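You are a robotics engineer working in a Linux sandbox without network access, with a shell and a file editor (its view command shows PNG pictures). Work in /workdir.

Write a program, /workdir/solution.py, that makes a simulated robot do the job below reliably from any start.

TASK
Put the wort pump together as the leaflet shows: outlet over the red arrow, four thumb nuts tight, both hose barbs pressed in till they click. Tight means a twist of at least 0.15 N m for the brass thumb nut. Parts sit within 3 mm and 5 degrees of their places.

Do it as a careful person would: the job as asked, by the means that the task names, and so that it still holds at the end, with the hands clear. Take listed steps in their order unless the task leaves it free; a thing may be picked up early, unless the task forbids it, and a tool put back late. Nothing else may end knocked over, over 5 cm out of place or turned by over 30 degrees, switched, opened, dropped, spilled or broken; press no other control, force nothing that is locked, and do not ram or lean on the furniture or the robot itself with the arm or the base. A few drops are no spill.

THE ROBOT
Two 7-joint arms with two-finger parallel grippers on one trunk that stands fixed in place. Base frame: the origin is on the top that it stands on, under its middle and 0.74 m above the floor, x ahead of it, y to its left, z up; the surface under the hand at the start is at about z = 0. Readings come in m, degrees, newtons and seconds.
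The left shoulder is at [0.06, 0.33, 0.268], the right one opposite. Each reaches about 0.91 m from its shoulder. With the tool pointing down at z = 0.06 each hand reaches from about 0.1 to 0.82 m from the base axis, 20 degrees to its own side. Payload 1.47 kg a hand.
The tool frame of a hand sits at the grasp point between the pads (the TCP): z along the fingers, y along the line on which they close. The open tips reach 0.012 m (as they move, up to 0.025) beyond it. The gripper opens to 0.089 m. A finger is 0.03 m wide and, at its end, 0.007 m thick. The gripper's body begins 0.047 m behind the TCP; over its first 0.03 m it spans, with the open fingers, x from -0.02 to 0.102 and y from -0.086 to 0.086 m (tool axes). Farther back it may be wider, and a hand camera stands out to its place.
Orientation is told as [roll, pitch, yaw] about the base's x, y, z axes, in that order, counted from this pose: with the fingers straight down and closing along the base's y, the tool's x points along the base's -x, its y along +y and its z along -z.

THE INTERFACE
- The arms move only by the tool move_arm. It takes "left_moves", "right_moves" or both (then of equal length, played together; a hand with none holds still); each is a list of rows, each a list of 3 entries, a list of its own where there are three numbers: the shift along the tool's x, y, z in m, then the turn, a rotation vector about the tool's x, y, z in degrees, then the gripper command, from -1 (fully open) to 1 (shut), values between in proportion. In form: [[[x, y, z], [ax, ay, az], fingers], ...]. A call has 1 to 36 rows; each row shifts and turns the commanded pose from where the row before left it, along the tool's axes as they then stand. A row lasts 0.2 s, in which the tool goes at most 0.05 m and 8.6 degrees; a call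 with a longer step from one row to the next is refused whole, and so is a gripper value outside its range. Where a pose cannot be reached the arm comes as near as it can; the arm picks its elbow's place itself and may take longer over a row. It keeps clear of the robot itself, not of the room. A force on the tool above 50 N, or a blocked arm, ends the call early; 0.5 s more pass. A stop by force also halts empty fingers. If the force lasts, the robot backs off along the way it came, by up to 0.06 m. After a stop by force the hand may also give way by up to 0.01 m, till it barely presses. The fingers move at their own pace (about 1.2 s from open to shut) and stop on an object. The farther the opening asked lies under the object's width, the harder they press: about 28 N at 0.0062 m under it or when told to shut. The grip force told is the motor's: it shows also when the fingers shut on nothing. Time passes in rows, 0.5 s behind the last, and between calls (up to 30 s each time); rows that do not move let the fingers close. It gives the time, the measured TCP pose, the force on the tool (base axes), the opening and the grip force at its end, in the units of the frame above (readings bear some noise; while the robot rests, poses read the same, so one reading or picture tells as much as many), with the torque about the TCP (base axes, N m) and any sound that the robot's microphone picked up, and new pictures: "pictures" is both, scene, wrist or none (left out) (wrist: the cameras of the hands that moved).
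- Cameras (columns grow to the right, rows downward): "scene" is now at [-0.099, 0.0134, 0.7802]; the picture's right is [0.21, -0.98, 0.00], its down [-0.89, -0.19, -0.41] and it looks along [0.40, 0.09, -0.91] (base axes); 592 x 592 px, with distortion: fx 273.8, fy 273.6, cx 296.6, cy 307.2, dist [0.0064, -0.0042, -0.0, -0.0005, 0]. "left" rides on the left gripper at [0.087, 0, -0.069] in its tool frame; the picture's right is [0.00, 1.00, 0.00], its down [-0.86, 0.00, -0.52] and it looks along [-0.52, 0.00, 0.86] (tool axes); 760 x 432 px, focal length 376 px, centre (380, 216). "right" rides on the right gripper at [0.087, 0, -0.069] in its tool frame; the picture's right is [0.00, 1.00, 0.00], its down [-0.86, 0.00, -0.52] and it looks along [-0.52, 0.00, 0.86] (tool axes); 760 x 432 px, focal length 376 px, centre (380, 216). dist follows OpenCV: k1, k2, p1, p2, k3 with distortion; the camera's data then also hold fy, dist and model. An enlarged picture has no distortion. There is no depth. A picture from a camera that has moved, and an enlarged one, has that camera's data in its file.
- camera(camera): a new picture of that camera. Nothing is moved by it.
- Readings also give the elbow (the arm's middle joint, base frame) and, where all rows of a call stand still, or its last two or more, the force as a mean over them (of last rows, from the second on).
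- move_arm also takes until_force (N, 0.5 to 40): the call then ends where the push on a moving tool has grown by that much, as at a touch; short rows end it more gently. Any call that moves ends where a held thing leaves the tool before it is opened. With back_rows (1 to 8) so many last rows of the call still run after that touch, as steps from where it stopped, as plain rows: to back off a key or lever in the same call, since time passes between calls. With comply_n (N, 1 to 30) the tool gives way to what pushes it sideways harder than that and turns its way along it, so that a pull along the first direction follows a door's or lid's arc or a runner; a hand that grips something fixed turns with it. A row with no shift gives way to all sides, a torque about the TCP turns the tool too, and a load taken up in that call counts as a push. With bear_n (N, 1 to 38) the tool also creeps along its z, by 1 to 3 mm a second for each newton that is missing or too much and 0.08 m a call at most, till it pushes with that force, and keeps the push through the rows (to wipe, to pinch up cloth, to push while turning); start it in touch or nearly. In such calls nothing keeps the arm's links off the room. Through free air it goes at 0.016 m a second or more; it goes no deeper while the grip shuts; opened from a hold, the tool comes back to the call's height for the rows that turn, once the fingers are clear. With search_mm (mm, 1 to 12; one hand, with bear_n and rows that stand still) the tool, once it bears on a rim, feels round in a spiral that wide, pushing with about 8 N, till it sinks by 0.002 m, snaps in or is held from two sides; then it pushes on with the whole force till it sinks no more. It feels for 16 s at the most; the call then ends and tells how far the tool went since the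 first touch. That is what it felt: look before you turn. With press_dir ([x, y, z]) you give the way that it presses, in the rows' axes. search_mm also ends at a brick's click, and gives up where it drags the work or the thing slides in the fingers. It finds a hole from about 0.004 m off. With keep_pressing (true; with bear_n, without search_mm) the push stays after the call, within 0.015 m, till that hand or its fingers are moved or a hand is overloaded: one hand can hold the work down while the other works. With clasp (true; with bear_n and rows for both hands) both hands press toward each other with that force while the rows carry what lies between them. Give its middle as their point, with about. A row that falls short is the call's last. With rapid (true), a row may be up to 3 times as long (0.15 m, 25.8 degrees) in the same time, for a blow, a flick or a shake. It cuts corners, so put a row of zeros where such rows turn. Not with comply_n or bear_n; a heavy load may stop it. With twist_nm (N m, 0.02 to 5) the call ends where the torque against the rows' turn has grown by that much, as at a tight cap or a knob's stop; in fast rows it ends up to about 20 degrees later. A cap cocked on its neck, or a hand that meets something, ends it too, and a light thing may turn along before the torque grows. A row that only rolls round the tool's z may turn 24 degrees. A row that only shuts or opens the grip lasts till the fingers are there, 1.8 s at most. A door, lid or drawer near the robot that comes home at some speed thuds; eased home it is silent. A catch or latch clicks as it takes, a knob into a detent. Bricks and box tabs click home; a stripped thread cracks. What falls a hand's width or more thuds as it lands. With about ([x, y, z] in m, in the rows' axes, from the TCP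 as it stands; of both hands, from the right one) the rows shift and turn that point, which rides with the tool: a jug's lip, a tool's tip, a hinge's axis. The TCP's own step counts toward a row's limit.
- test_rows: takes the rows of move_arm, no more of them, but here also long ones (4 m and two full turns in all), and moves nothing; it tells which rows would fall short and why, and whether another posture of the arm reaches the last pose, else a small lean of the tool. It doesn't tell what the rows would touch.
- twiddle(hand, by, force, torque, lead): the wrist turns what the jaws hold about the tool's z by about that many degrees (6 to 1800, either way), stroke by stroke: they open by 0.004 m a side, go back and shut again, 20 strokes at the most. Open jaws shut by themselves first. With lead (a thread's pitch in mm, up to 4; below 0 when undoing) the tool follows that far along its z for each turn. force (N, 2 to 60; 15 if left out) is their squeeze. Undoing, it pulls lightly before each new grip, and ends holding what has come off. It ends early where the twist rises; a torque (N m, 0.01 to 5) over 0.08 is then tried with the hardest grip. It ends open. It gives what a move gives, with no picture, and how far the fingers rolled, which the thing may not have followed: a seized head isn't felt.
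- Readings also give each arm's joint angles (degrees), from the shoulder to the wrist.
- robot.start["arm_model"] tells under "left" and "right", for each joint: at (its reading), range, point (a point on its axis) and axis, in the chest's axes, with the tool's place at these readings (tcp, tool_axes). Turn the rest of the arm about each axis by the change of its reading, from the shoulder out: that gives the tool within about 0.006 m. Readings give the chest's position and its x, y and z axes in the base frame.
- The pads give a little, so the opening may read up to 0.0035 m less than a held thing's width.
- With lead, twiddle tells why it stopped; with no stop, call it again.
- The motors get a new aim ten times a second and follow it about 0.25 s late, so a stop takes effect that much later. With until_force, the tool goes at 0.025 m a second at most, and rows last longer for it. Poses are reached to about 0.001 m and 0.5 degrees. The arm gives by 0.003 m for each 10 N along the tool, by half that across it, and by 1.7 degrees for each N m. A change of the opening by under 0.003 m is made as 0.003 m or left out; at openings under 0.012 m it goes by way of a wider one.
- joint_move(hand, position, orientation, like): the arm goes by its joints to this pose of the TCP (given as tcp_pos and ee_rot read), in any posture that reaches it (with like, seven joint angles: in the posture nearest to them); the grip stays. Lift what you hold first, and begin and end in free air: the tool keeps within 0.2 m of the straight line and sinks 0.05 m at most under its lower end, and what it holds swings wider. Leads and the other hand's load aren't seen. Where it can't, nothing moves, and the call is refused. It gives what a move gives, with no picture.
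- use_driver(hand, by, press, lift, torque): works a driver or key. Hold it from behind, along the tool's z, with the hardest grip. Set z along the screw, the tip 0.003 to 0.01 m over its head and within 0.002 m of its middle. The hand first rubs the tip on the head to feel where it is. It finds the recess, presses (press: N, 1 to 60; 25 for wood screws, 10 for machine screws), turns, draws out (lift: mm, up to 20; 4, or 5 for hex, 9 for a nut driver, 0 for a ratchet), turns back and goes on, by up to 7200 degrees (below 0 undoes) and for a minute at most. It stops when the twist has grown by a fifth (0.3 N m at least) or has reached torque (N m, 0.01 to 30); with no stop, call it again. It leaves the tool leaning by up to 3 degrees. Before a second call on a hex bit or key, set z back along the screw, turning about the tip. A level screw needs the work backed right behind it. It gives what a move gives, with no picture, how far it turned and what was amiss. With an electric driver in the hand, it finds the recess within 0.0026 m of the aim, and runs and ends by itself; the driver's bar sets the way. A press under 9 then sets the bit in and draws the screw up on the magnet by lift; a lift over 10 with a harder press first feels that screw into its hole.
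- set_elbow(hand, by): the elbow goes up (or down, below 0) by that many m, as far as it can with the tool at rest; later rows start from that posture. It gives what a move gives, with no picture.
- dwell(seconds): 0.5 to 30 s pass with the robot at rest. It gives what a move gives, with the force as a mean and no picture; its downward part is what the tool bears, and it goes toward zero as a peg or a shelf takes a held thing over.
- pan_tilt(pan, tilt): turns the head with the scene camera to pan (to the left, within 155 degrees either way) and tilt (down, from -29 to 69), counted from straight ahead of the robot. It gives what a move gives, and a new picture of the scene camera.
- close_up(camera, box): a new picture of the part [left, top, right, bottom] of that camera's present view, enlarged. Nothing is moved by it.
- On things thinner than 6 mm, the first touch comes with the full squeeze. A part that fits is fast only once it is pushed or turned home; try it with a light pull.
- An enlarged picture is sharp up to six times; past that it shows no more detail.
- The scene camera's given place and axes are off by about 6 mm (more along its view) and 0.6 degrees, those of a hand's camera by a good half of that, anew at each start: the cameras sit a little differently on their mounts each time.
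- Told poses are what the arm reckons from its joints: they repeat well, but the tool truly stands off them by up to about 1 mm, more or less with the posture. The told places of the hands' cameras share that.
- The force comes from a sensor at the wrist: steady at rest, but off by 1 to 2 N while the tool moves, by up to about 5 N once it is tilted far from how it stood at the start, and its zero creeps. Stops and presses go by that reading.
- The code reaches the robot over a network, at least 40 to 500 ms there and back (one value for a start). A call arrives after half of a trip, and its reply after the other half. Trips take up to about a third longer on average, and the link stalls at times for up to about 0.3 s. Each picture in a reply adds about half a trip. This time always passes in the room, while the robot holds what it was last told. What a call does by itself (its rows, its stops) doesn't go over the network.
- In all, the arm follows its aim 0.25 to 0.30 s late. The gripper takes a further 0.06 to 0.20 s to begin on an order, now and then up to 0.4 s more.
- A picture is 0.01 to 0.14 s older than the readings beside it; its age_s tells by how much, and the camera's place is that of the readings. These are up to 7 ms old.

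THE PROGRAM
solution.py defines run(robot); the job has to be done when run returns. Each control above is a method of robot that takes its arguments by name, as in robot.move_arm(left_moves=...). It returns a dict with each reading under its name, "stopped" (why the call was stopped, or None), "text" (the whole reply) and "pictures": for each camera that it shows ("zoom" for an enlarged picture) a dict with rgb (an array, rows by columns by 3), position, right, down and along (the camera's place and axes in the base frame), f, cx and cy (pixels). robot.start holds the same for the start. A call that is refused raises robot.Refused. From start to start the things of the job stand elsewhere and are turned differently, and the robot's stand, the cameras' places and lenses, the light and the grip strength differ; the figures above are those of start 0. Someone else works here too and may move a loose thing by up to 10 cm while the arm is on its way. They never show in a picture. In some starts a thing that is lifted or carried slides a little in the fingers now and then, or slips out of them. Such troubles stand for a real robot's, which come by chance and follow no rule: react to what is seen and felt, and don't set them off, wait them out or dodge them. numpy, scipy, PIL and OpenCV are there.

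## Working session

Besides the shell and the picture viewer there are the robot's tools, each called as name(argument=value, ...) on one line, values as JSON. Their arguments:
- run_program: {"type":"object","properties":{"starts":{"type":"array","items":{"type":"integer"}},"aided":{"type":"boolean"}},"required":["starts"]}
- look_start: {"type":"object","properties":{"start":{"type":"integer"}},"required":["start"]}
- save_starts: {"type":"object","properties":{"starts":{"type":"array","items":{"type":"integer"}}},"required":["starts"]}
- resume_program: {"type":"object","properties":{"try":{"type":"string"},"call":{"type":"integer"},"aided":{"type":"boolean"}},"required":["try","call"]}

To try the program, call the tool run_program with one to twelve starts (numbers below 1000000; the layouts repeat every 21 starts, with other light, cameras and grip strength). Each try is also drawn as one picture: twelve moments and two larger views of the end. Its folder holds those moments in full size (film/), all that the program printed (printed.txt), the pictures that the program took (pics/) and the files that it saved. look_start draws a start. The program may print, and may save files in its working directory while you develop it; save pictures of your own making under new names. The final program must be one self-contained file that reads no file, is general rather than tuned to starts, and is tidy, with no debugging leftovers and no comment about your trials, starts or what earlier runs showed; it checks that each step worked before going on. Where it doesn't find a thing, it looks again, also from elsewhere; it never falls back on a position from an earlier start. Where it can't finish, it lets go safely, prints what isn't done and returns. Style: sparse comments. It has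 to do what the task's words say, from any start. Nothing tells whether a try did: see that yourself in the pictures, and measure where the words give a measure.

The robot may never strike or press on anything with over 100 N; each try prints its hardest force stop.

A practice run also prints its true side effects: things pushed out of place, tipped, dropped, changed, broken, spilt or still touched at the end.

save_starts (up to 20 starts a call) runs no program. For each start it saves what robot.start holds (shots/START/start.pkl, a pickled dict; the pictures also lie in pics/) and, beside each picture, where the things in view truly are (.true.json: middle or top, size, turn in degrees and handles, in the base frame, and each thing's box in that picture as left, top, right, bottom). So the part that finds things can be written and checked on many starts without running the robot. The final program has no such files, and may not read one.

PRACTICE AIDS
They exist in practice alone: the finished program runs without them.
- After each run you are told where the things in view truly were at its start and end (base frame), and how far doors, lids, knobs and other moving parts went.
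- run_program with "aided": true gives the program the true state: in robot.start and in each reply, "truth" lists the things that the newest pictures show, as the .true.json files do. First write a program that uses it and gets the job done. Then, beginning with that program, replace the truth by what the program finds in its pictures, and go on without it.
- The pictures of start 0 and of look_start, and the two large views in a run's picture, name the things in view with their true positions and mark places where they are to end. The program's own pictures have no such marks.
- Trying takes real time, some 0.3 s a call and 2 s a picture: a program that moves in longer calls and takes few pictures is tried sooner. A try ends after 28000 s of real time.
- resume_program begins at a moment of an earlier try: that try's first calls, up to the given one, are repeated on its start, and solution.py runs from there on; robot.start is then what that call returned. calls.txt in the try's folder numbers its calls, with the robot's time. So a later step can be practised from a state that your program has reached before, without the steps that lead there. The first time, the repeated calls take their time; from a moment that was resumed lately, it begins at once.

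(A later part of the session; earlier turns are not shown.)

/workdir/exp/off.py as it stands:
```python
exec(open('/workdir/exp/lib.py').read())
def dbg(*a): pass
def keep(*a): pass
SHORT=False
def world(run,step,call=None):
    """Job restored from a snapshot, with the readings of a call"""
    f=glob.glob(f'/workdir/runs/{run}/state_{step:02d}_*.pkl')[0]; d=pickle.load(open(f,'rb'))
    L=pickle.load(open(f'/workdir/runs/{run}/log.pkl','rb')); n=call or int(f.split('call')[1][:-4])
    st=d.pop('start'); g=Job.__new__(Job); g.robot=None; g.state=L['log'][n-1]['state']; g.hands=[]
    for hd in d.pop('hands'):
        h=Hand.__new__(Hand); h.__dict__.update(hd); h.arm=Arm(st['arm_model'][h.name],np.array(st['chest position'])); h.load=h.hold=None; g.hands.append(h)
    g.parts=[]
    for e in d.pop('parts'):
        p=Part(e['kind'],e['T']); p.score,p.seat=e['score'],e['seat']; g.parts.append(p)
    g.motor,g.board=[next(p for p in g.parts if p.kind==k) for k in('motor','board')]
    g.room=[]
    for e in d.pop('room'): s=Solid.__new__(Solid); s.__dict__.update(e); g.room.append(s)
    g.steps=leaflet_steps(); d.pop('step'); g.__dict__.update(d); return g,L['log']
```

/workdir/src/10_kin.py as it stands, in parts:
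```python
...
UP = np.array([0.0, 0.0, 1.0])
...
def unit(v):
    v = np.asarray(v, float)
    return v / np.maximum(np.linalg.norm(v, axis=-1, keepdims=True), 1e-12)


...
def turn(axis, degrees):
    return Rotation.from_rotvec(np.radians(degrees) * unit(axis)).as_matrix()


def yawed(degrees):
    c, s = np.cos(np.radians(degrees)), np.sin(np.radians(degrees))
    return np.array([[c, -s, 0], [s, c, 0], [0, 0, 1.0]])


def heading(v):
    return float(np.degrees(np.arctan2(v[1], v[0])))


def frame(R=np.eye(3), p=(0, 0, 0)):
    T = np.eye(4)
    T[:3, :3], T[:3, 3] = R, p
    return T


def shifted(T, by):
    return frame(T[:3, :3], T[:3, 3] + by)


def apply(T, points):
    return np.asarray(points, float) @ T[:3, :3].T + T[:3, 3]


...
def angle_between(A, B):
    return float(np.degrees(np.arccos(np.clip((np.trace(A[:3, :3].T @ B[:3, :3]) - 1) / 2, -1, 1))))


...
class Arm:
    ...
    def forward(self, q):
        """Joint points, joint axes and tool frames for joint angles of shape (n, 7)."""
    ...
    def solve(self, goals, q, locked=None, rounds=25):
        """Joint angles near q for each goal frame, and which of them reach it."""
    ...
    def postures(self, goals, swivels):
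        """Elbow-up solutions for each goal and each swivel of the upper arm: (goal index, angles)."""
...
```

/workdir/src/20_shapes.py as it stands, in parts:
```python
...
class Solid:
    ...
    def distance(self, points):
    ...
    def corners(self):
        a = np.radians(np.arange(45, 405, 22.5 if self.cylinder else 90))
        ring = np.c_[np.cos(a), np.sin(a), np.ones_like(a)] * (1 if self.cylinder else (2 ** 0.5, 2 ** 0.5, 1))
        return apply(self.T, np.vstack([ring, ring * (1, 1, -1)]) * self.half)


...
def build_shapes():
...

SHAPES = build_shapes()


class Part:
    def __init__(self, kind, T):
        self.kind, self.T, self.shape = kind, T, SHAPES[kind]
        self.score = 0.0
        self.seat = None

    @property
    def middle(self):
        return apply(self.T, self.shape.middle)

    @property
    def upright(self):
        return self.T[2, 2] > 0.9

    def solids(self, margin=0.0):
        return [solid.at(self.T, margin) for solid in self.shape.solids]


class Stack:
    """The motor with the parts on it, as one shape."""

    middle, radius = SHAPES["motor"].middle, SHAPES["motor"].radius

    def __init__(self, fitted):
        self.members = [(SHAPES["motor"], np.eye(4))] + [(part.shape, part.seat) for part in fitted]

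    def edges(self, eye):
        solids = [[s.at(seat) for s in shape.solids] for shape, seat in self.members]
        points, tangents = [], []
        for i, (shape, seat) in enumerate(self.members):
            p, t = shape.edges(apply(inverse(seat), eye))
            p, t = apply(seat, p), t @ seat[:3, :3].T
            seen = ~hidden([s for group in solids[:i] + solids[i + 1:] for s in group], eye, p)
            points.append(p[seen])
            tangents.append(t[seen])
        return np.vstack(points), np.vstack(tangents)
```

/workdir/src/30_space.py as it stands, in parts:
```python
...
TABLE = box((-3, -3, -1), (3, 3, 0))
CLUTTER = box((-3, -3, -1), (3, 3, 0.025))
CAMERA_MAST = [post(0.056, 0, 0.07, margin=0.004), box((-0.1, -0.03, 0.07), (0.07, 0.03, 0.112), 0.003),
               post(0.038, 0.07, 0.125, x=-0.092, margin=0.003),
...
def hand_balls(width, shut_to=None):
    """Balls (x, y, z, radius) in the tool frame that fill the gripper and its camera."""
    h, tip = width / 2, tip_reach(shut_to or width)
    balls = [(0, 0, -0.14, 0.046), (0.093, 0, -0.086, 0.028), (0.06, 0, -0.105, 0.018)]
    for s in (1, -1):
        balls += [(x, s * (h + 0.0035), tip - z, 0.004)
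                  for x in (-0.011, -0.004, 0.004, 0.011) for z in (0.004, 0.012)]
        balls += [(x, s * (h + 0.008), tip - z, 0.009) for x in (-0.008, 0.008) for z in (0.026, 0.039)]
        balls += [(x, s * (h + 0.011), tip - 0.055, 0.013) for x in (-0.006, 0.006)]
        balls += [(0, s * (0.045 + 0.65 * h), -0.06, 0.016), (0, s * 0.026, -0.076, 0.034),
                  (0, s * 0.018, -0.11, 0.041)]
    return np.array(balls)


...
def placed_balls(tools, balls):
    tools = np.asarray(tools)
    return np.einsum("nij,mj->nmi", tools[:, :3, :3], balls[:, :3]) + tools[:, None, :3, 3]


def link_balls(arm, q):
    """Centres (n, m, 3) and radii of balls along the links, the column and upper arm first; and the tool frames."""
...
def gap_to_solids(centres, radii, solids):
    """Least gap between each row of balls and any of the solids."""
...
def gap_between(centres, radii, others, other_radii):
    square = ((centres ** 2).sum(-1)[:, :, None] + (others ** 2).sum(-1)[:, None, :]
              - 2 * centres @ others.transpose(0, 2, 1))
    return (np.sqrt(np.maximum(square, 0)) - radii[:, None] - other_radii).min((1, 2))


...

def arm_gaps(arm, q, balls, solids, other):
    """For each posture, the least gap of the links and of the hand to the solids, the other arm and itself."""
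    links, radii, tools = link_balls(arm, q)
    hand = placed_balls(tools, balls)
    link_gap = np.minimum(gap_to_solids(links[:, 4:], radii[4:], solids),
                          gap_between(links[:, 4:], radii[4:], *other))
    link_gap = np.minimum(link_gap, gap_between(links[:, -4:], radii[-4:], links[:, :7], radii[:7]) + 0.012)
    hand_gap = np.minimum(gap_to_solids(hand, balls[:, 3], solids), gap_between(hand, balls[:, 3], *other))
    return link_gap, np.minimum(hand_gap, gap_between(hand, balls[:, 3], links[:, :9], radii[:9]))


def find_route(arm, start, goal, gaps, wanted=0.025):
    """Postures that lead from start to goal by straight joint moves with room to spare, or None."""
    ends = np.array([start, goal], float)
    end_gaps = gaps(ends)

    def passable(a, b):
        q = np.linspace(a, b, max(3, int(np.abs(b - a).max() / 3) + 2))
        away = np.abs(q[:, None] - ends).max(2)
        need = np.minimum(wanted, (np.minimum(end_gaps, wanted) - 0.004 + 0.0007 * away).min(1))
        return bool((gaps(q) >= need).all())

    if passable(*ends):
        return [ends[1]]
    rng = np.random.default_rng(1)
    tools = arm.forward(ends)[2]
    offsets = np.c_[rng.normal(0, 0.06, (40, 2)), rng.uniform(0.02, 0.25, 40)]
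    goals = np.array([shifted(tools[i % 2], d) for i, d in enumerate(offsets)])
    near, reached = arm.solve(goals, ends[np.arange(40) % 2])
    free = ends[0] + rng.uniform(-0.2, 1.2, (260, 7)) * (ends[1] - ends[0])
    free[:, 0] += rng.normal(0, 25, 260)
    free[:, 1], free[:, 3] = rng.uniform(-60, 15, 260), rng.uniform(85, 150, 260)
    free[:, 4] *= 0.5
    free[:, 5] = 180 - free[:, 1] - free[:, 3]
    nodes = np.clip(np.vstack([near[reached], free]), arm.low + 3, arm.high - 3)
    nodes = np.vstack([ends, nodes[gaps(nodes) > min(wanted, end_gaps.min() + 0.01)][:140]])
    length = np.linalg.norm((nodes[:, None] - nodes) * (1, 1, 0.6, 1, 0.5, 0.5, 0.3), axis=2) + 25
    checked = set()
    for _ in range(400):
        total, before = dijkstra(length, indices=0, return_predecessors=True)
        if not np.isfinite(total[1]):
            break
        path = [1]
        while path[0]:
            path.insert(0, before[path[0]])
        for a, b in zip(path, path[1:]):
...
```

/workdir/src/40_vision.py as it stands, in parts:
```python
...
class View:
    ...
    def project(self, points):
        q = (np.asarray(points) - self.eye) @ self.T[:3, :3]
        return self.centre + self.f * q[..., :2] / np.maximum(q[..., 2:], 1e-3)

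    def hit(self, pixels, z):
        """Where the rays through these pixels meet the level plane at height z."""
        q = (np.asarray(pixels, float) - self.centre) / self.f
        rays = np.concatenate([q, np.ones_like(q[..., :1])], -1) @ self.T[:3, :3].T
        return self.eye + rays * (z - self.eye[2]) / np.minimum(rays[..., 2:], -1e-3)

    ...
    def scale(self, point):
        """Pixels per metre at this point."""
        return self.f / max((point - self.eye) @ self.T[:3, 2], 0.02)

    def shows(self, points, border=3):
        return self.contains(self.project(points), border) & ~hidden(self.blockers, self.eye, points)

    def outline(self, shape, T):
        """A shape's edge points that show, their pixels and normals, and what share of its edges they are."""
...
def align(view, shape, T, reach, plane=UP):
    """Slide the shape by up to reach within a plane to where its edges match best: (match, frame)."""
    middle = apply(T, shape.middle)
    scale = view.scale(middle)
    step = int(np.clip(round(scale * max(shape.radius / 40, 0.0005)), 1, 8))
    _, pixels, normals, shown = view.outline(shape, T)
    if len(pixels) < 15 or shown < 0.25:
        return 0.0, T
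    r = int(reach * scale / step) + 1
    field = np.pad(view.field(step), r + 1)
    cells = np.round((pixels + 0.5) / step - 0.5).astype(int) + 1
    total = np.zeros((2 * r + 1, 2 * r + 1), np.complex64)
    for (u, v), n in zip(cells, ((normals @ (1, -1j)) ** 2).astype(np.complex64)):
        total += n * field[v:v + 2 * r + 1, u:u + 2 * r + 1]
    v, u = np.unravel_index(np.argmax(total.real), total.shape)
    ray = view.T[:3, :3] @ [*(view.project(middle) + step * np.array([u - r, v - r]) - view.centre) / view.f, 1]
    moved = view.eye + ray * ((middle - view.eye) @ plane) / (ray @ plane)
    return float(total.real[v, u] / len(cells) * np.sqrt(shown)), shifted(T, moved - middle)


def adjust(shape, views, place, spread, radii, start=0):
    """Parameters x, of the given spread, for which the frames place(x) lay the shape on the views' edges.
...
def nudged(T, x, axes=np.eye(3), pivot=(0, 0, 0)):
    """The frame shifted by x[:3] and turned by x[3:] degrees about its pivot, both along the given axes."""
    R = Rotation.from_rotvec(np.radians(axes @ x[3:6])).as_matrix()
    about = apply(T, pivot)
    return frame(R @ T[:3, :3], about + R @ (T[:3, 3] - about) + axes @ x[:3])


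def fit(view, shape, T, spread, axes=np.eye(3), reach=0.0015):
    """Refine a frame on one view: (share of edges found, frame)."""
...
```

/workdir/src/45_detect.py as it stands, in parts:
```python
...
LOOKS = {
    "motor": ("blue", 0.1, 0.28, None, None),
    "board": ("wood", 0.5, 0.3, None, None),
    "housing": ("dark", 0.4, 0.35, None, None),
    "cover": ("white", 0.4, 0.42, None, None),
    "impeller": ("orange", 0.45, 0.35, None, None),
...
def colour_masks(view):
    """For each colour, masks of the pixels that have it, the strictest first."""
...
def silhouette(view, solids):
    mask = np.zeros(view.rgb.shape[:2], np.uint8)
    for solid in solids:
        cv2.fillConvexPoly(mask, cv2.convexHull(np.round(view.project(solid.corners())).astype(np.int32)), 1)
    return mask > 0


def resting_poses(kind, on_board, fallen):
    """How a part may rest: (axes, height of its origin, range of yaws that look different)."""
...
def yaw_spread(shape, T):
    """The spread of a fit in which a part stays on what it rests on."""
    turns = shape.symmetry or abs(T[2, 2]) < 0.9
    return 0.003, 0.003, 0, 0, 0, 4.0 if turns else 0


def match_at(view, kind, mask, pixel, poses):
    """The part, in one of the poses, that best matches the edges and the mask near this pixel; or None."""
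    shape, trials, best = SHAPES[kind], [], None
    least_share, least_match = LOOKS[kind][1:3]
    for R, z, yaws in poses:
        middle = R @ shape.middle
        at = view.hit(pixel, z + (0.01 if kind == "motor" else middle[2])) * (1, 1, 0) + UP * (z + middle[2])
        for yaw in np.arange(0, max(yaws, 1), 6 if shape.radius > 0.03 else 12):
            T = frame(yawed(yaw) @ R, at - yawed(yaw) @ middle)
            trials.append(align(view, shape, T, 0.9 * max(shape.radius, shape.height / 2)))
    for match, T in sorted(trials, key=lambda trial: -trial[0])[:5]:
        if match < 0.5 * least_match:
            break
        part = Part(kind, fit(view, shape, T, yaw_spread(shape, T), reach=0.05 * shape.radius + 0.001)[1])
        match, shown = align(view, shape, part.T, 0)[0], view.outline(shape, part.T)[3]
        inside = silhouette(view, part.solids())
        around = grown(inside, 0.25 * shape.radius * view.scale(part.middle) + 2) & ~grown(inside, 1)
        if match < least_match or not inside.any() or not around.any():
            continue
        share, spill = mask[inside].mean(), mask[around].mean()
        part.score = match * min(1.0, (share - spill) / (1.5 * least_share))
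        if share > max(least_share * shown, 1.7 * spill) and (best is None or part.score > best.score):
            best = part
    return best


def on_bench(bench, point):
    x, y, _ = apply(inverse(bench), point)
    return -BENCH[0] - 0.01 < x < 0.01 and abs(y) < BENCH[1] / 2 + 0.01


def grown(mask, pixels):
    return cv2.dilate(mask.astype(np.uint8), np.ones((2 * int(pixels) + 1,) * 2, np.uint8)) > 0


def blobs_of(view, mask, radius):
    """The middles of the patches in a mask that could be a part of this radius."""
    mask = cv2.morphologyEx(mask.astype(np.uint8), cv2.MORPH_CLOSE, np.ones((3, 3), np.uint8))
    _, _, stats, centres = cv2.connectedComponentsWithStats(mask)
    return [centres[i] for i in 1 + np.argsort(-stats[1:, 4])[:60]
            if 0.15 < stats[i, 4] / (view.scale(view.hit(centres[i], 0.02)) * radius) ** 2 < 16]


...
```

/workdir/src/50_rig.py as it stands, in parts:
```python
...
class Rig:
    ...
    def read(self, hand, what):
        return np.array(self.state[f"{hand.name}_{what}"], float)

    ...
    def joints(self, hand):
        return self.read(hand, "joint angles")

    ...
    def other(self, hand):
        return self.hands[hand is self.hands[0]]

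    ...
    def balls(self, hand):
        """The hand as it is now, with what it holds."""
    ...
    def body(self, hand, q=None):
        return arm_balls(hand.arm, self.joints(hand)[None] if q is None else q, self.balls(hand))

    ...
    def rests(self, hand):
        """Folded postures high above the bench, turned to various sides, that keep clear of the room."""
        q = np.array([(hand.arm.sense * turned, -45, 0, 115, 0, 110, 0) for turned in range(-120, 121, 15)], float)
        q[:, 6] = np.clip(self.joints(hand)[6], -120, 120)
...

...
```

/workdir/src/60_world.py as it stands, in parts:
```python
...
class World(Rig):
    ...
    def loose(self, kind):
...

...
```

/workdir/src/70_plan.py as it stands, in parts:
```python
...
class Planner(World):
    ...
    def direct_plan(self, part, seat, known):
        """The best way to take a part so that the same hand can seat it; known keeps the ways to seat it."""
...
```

```bash
cd /workdir
python - <<'E'
import glob,re,collections
C=collections.defaultdict(list); W=collections.defaultdict(list); M=collections.defaultdict(list)
for f in sorted(glob.glob('runs/024*/out.txt')):
    step=None
    for l in open(f):
        if l.startswith('=== step'): step=int(l.split()[2]); first=True
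        if l.startswith('confirm'):
            v=eval(l[l.index('['):]); k=max(range(len(v)),key=lambda i:v[i]); key=step if step in(2,4) else ''
            C[l[8:l.index('[')]+str(key)].append(f'{int(v[0]*100)}'+(f'<{int(v[k]*100)}@{2*k}' if k>1 else ''))
        if l.startswith('lowered') and first and l.split()[1] in('seal','sleeve','nut','washer','impeller'):
            first=False; a=[float(x) for x in l[l.index('[')+1:l.index(']')].split()]; d=float(l.split('drop')[1].split()[0])
            W[l.split()[1]].append(f"{a[2]-d*1000:.1f}{'c' if 'True' in l else ''}")
        if l.startswith('measure'): p=l[8:l.index('[')].split(); M[' '.join(p[:-2])].append(float(p[-1]))
for k,v in C.items(): print(k,' '.join(v))
for k,v in W.items(): print('low',k,' '.join(v))
for k,v in M.items(): print('share',k,sorted(v)[:6],len(v))
E
```

```text
housing  73 66 78 79 71 74 65 69 62 69 79 79
shaft  68 80 82 84 72 65 75 78 71 66 74
washer 2 71 62 63 59 62 67 56 42
impeller  36<59@12 31<59@12 43<53@12 48<62@12 16<52@12 38<56@12 46<53@12 46<48@12 38<59@12 47<61@12 45<57@12 49<61@12 42<67@14 43<60@14 37<56@12 44<65@12
washer 4 85 87 88 78 86 87 83
seal  93 98 98 97 97 96 97
sleeve  67 68 60 78 68 73 71 74 52 74 60 71 57 71 74 72 59 76 74 67 59 71 75 71 71 79
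cover  77 83 78 72
nut  80 6 35 88 89 88 77 84 89 83 79 82 76 81
low washer 0.2 -0.4 -0.0 0.2 0.4 0.5 0.3 -0.2 -0.1 -0.3 -0.0 -0.4 -0.1 -0.3 0.3
low impeller 0.6 -0.2 0.3 0.2 0.7 -0.3 0.3 -0.4
low seal -0.1 0.1 0.5 1.0 -0.9 -0.1 -0.4
low sleeve 35.1c 1.0 -0.3c -0.1 34.6c 35.2c 34.6c 1.3c 1.2c 36.9c 34.5c 34.7c 0.6c 0.4 25.4c 0.2c 0.7c -0.1c 0.2c 34.1c -0.8 0.3c 1.5c 0.4c 36.4c 0.5
low nut -0.2c 9.9c 2.8c 0.2 0.7 1.7c -0.0c 3.3c 0.5c 2.1c 2.0c 0.8c 2.5c
share housing [0.56, 0.67, 0.7, 0.75, 0.76, 0.76] 17
share shaft [0.54, 0.73, 0.74, 0.8, 0.8, 0.8] 12
share washer [0.85, 0.86, 0.86, 0.88, 0.89, 0.89] 37
share impeller [0.79, 0.82, 0.83, 0.84, 0.86, 0.86] 10
share seal [0.69, 0.7, 0.76, 0.77, 0.78, 0.82] 12
share sleeve [0.09, 0.43, 0.44, 0.46, 0.46, 0.46] 31
share cover [0.71, 0.72, 0.79, 0.8, 0.94] 5
share nut [0.42, 0.48, 0.51, 0.52, 0.53, 0.54] 19
```

```bash
cd /workdir; cp -r src src_ctx4; python - <<'E'
import re
def sub(f,a,b,n=1):
    s=open(f).read(); assert s.count(a)>=1,(f,a); open(f,'w').write(s.replace(a,b) if n==0 else s.replace(a,b,n))
f='src/20_shapes.py'
sub(f,'''class Part:
    def __init__(self, kind, T):
        self.kind, self.T, self.shape = kind, T, SHAPES[kind]
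        self.score = 0.0
        self.seat = None

    @property
    def middle(self):
        return apply(self.T, self.shape.middle)

    @property
    def upright(self):
        return self.T[2, 2] > 0.9
''','''REVERSIBLE = ("shaft", "washer", "seal", "sleeve")


class Part:
    """A part in its frame. One that may have fallen is doubtful till it has been located from several sides."""

    def __init__(self, kind, T, score=0.0):
        self.kind, self.T, self.shape, self.score = kind, T, SHAPES[kind], score
        self.seat = None
        self.doubtful = self.located = False

    @property
    def middle(self):
        return apply(self.T, self.shape.middle)

    @property
    def tilt(self):
        return float(np.degrees(np.arccos(np.clip(self.T[2, 2], -1, 1))))

    @property
    def bottom(self):
        return min(solid.corners()[:, 2].min() for solid in self.solids())
''')
sub(f,'''SHAPES = build_shapes()


REV''','''SHAPES = build_shapes()
REV''')
sub(f,'''class Stack:''','''def posed(kind, R, middle):
    return frame(R, middle - R @ SHAPES[kind].middle)


class Stack:''')
f='src/30_space.py'
sub(f,'''CAMERA_MAST = [''','''SELF_BERTH = 0.027
CAMERA_MAST = [''')
sub(f,'''    balls = [(0, 0, -0.14, 0.046), (0.093, 0, -0.086, 0.028), (0.06, 0, -0.105, 0.018)]
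''','''    balls = [(0, 0, -0.14, 0.046), (0.093, 0, -0.086, 0.028), (0.06, 0, -0.105, 0.018), (-0.046, 0, -0.106, 0.022)]
''')
sub(f,'''        balls += [(0, s * (0.045 + 0.65 * h), -0.06, 0.016), (0, s * 0.026, -0.076, 0.034),
                  (0, s * 0.018, -0.11, 0.041)]
''','''        balls += [(0, s * (0.045 + 0.65 * h), -0.057, 0.018), (0, s * 0.026, -0.074, 0.035),
                  (0, s * 0.018, -0.11, 0.041), (-0.049, s * 0.008, -0.088, 0.015), (0, s * 0.045, -0.168, 0.013)]
''')
s=open(f).read(); a=s.index('def arm_gaps'); b=s.index('def find_route')
s=s[:a]+'''def arm_gaps(arm, q, balls, solids, other):
    """For each posture, the least gap of the links and of the hand to the solids, the other arm and itself."""
    links, radii, tools = link_balls(arm, q)
    hand = placed_balls(tools, balls)
    link_gaps = [gap_to_solids(links[:, 4:], radii[4:], solids),
                 gap_between(links[:, 4:], radii[4:], *other) - SELF_BERTH / 2,
                 gap_between(links[:, -4:], radii[-4:], links[:, :7], radii[:7]) + 0.012]
    hand_gaps = [gap_to_solids(hand, balls[:, 3], solids)]
    for centres, sizes in (other, (links[:, :9], radii[:9])):
        hand_gaps.append(gap_between(hand, balls[:, 3], centres, sizes + SELF_BERTH * (np.arange(len(sizes)) > 0)))
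    return np.min(link_gaps, 0), np.min(hand_gaps, 0)


'''+s[b:]
s=s.replace("def find_route(arm, start, goal, gaps, wanted=0.025):","def find_route(arm, start, goal, gaps, wanted):")
s=s.replace('''    offsets = np.c_[rng.normal(0, 0.06, (40, 2)), rng.uniform(0.02, 0.25, 40)]
    goals = np.array([shifted(tools[i % 2], d) for i, d in enumerate(offsets)])
    near, reached = arm.solve(goals, ends[np.arange(40) % 2])
''','''    offsets = np.c_[rng.normal(0, 0.06, (60, 2)), rng.uniform(0.01, 0.22, 60)]
    goals = np.array([shifted(tools[i % 2], d) for i, d in enumerate(offsets)])
    near, reached = arm.solve(goals, ends[np.arange(60) % 2])
''')
s=s.replace('''    length = np.linalg.norm((nodes[:, None] - nodes) * (1, 1, 0.6, 1, 0.5, 0.5, 0.3), axis=2) + 25
''','''    heights = arm.forward(nodes)[2][:, 2, 3]
    length = (np.linalg.norm((nodes[:, None] - nodes) * (1, 1, 0.6, 1, 0.5, 0.5, 0.3), axis=2)
              + 80 * np.abs(heights[:, None] + heights))
''')
open(f,'w').write(s)

f='src/40_vision.py'
sub(f,'''    def hit(self, pixels, z):
        """Where the rays through these pixels meet the level plane at height z."""
        q = (np.asarray(pixels, float) - self.centre) / self.f
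        rays = np.concatenate([q, np.ones_like(q[..., :1])], -1) @ self.T[:3, :3].T
''','''    def rays(self, pixels):
        q = (np.asarray(pixels, float) - self.centre) / self.f
        return unit(np.concatenate([q, np.ones_like(q[..., :1])], -1) @ self.T[:3, :3].T)

    def hit(self, pixels, z):
        """Where the rays through these pixels meet the level plane at height z."""
        rays = self.rays(pixels)
''')
sub(f,"if len(pixels) < 15 or shown < 0.25:","if len(pixels) < 15 or shown < 0.15:")
sub(f,'''    ray = view.T[:3, :3] @ [*(view.project(middle) + step * np.array([u - r, v - r]) - view.centre) / view.f, 1]
''','''    ray = view.rays(view.project(middle) + step * np.array([u - r, v - r]))
''')

f='src/45_detect.py'
s=open(f).read()
a=s.index('def match_at'); b=s.index('def on_bench')
s=s[:a]+'''def overlap(view, part, mask):
    """How well a part's silhouette and the mask around it cover each other, from 0 to 1."""
    extent = max(np.linalg.norm(solid.corners() - part.middle, axis=1).max() for solid in part.solids())
    ticks = np.linspace(-1.2, 1.2, 60) * extent * view.scale(part.middle)
    pixels = view.project(part.middle) + np.stack(np.meshgrid(ticks, ticks), -1).reshape(-1, 2)
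    u, v = np.round(pixels[view.shows(view.hit(pixels, part.middle[2]))]).astype(int).T
    patches = cv2.morphologyEx(mask.astype(np.uint8), cv2.MORPH_CLOSE, np.ones((5, 5), np.uint8))
    contours = cv2.findContours(patches, cv2.RETR_EXTERNAL, cv2.CHAIN_APPROX_SIMPLE)[0]
    patch, inside = cv2.drawContours(patches, contours, -1, 1, -1)[v, u] > 0, silhouette(view, part.solids())[v, u]
    return (patch & inside).sum() / max((patch | inside).sum(), 1)


def distinct(trials, count):
    """The best of the (match, frame) trials, leaving out those that are turned much like a better one."""
    kept = []
    for match, T in sorted(trials, key=lambda trial: -trial[0]):
        if len(kept) < count and all(angle_between(T, other) > 14 for _, other in kept):
            kept.append((match, T))
    return kept


def match_at(view, kind, mask, pixel, poses):
    """The part, in one of the poses, that best matches the edges and the mask near this pixel; or None."""
    shape, trials, options = SHAPES[kind], [], []
    least_share, least_match = LOOKS[kind][1:3]
    for R, z, yaws in poses:
        middle = (R @ shape.middle)[2]
        at = view.hit(pixel, z + (0.01 if kind == "motor" else middle)) * (1, 1, 0) + UP * (z + middle)
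        trials += [align(view, shape, posed(kind, yawed(yaw) @ R, at), 0.9 * max(shape.radius, shape.height / 2))
                   for yaw in np.arange(0, max(yaws, 1), 6 if shape.radius > 0.03 else 12)]
    for match, T in distinct(trials, 6):
        if match < 0.5 * least_match:
            break
        part = Part(kind, fit(view, shape, T, yaw_spread(shape, T), reach=0.05 * shape.radius + 0.001)[1])
        match, shown = align(view, shape, part.T, 0)[0], view.outline(shape, part.T)[3]
        inside = silhouette(view, part.solids())
        around = grown(inside, 0.25 * shape.radius * view.scale(part.middle) + 2) & ~grown(inside, 1)
        if match < least_match or shown < 0.25 or not inside.any() or not around.any():
            continue
        share, spill = mask[inside].mean(), mask[around].mean()
        part.score = match * min(1.0, (share - spill) / (1.5 * least_share))
        if share > max(least_share * shown, 1.7 * spill):
            options.append(part)
    return max(options, key=lambda part: part.score * overlap(view, part, mask) ** 2, default=None)


'''+s[b:]
s+='''

def traces_of(view, kind, bench, known):
    """Places, on the bench or on the known parts, that have the colour and about the size of a part of this kind."""
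    colour, radius, places = LOOKS[kind][0], SHAPES[kind].radius, []
    alike = silhouette(view, [s for part in known if LOOKS[part.kind][0] == colour for s in part.solids(0.003)])
    mask = colour_masks(view)[colour][0] & ~grown(alike, 0.003 * view.scale(view.hit(view.size / 2, 0)))
    supports = [s for part in known for s in part.solids()] + [TABLE]
    for pixel in blobs_of(view, mask, radius, 0.5):
        line = np.array([view.hit(pixel, z) for z in np.arange(0.15, 0, -0.003)])
        place = line[np.argmax(gap_to_solids(line[:, None], np.zeros(1), supports) < 0.007)]
        label = colour == "red" and any(p.kind == "motor" and p.solids()[0].distance(place) < 0.009 for p in known)
        if on_bench(bench, place) and view.shows(place[None])[0] and not label:
            places.append(place)
    return places


def meeting_point(views, pixels, near):
    across = [np.eye(3) - np.outer(ray, ray) for ray in (view.rays(pixel) for view, pixel in zip(views, pixels))]
    return np.linalg.solve(sum(across) + 1e-3 * np.eye(3), sum(A @ v.eye for A, v in zip(across, views)) + 1e-3 * near)


def attitudes(kind):
    """Axes in which a part may have come to rest on uneven ground."""
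    symmetry = SHAPES[kind].symmetry
    for tilt in range(0, 46 if symmetry else 91 if kind in REVERSIBLE else 181, 15):
        for towards in np.linspace(0, 360, max(1, round(24 * np.sin(np.radians(tilt)))), endpoint=False):
            yield from (yawed(towards) @ turn((0, 1, 0), tilt) @ yawed(yaw) for yaw in range(0, symmetry or 1, 12))


def settled(kind, T):
    """The frame, with a round part's y axis level, and moved to a way of resting if it is near to one."""
    part, axis = Part(kind, T), T[:3, 2]
    if not part.shape.symmetry:
        axis = -axis if kind in REVERSIBLE and axis[2] < 0 else axis
        T = posed(kind, yawed(heading(axis)) @ turn((0, 1, 0), np.degrees(np.arccos(axis[2]))), part.middle)
    for R, z, _ in resting_poses(kind, False, True) + resting_poses(kind, True, True):
        rest = posed(kind, yawed(heading(T[:3, 1]) - 90) @ R, part.middle)
        if angle_between(rest, T) < 6 and abs(rest[2, 3] - z) < 0.002:
            return shifted(rest, (z - rest[2, 3]) * UP)
    return T


def triangulate(views, kind, near):
    """The frame of a part that lies anyhow near a point, from views from several sides; or None."""
    shape, trials, options = SHAPES[kind], [], []
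    size = max(shape.radius, shape.height / 2)
    masks = [colour_masks(view)[LOOKS[kind][0]][0] for view in views]
    blobs = [min(blobs_of(view, mask, shape.radius, 0.5), default=None,
                 key=lambda pixel: np.linalg.norm(pixel - view.project(near))) for view, mask in zip(views, masks)]
    starts = [near]
    if sum(blob is not None for blob in blobs) > 1:
        starts.append(meeting_point(*zip(*[pair for pair in zip(views, blobs) if pair[1] is not None]), near))
    if np.linalg.norm(starts[-1] - near) < size:
        starts = starts[-1:]
    for start, R in [(start, R) for start in starts for R in attitudes(kind)]:
        slid = [align(view, shape, posed(kind, R, start), min(size, 0.012) + 0.003, view.T[:3, 2]) for view in views]
        middle = meeting_point(views, [view.project(apply(T, shape.middle)) for view, (_, T) in zip(views, slid)], start)
        trials.append((sum(match for match, _ in slid), posed(kind, R, middle)))
    spread = (0.004, 0.004, 0.004, 8, 8, 8)
    for _, T in distinct(trials, 12):
        first = 0.12 * size * views[0].scale(near) + 4
        x, share = adjust(shape, views, lambda y: [nudged(T, y, pivot=shape.middle)] * len(views), spread,
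                          [first, first, first / 1.5, first / 2.5, 2.5, 2])
        part = Part(kind, nudged(T, x, pivot=shape.middle))
        match = np.mean([align(view, shape, part.T, 0.0005)[0] for view in views])
        cover = np.mean([overlap(view, part, mask) for view, mask in zip(views, masks)])
        options.append((match * (0.1 + cover) ** 2, match, share, part))
    _, match, share, part = max(options, key=lambda option: option[0])
    dbg("located", kind, round(match, 2), round(share, 2), part.middle.round(4), round(part.tilt), round(heading(part.T[:3, 2])))
    for view in views: keep(view, shape, part.T, f"locate{views.index(view)}")
    return settled(kind, part.T) if match > 0.35 and share > 0.3 and part.bottom > -0.003 else None
'''
s=s.replace('def blobs_of(view, mask, radius):','def blobs_of(view, mask, radius, least=0.15):').replace("if 0.15 < stats[i, 4]","if least < stats[i, 4]")
open(f,'w').write(s)
E
cat > /tmp/a.py <<'E'
exec(open('/workdir/exp/off.py').read())
g,L=world('024_start106',6); h=g.hands[1]; p=min(g.loose('sleeve'),key=lambda p:np.linalg.norm(p.middle[:2]-(0.144,0.156)))
w=g.direct_plan(p,g.steps[6].rest,{}); print(w.hand.name,w.postures.round(),g.joints(h).round(),g.joints(g.hands[0]).round())
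gaps=g.gaps(w.hand); print(gaps(np.linspace(g.joints(w.hand),w.postures[0],8)).round(3))
idle=g.other(w.hand); c,r=g.body(w.hand,np.array([*np.linspace(g.joints(w.hand),w.postures[0],6)[1:],w.postures[1]])); O=np.vstack([g.joints(idle),g.rests(idle)]); B,R=g.body(idle,O)
print([(int(o[0]),round(gap_between(c,r,b[None,5:],R[5:]).min(),3)) for o,b in zip(O,B)])
E
python /tmp/a.py
```

```text
Traceback (most recent call last):
  File "/tmp/a.py", line 3, in <module>
    w=g.direct_plan(p,g.steps[6].rest,{}); print(w.hand.name,w.postures.round(),g.joints(h).round(),g.joints(g.hands[0]).round())
  File "/workdir/src/70_plan.py", line 136, in direct_plan
    for hold in sorted(holds_on(part), key=lambda hold: hold.cost):
                       ~~~~~~~~^^^^^^
  File "/workdir/src/70_plan.py", line 87, in holds_on
    return list(upright_holds(part) if part.upright else lying_holds(part))
                                       ^^^^^^^^^^^^
AttributeError: 'Part' object has no attribute 'upright'
```

```bash
cd /workdir && ls && wc -l src/*.py exp/*.py
```

```text
build.py
exp
mont.py
o.sh
pics
runs
shots
solution.py
src
src_ctx4
start0
tr.py
   145 src/10_kin.py
   224 src/20_shapes.py
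   142 src/30_space.py
   224 src/40_vision.py
   234 src/45_detect.py
   259 src/50_rig.py
   217 src/60_world.py
   224 src/70_plan.py
   137 src/80_handle.py
   294 src/90_job.py
    60 exp/base.py
    56 exp/dev.py
    26 exp/e1.py
    30 exp/e2.py
    31 exp/e3.py
    20 exp/e4.py
    15 exp/e5.py
    30 exp/e6.py
    19 exp/e7.py
    22 exp/e8.py
    23 exp/e9.py
    34 exp/lib.py
     8 exp/m1.py
    50 exp/m2.py
    36 exp/m3.py
    25 exp/m4.py
    75 exp/meas.py
    18 exp/off.py
    32 exp/t1.py
    38 exp/t2.py
    37 exp/t3.py
    14 exp/t4.py
    29 exp/t5.py
    17 exp/t6.py
    12 exp/t7.py
    16 exp/w.py
  2873 total
```

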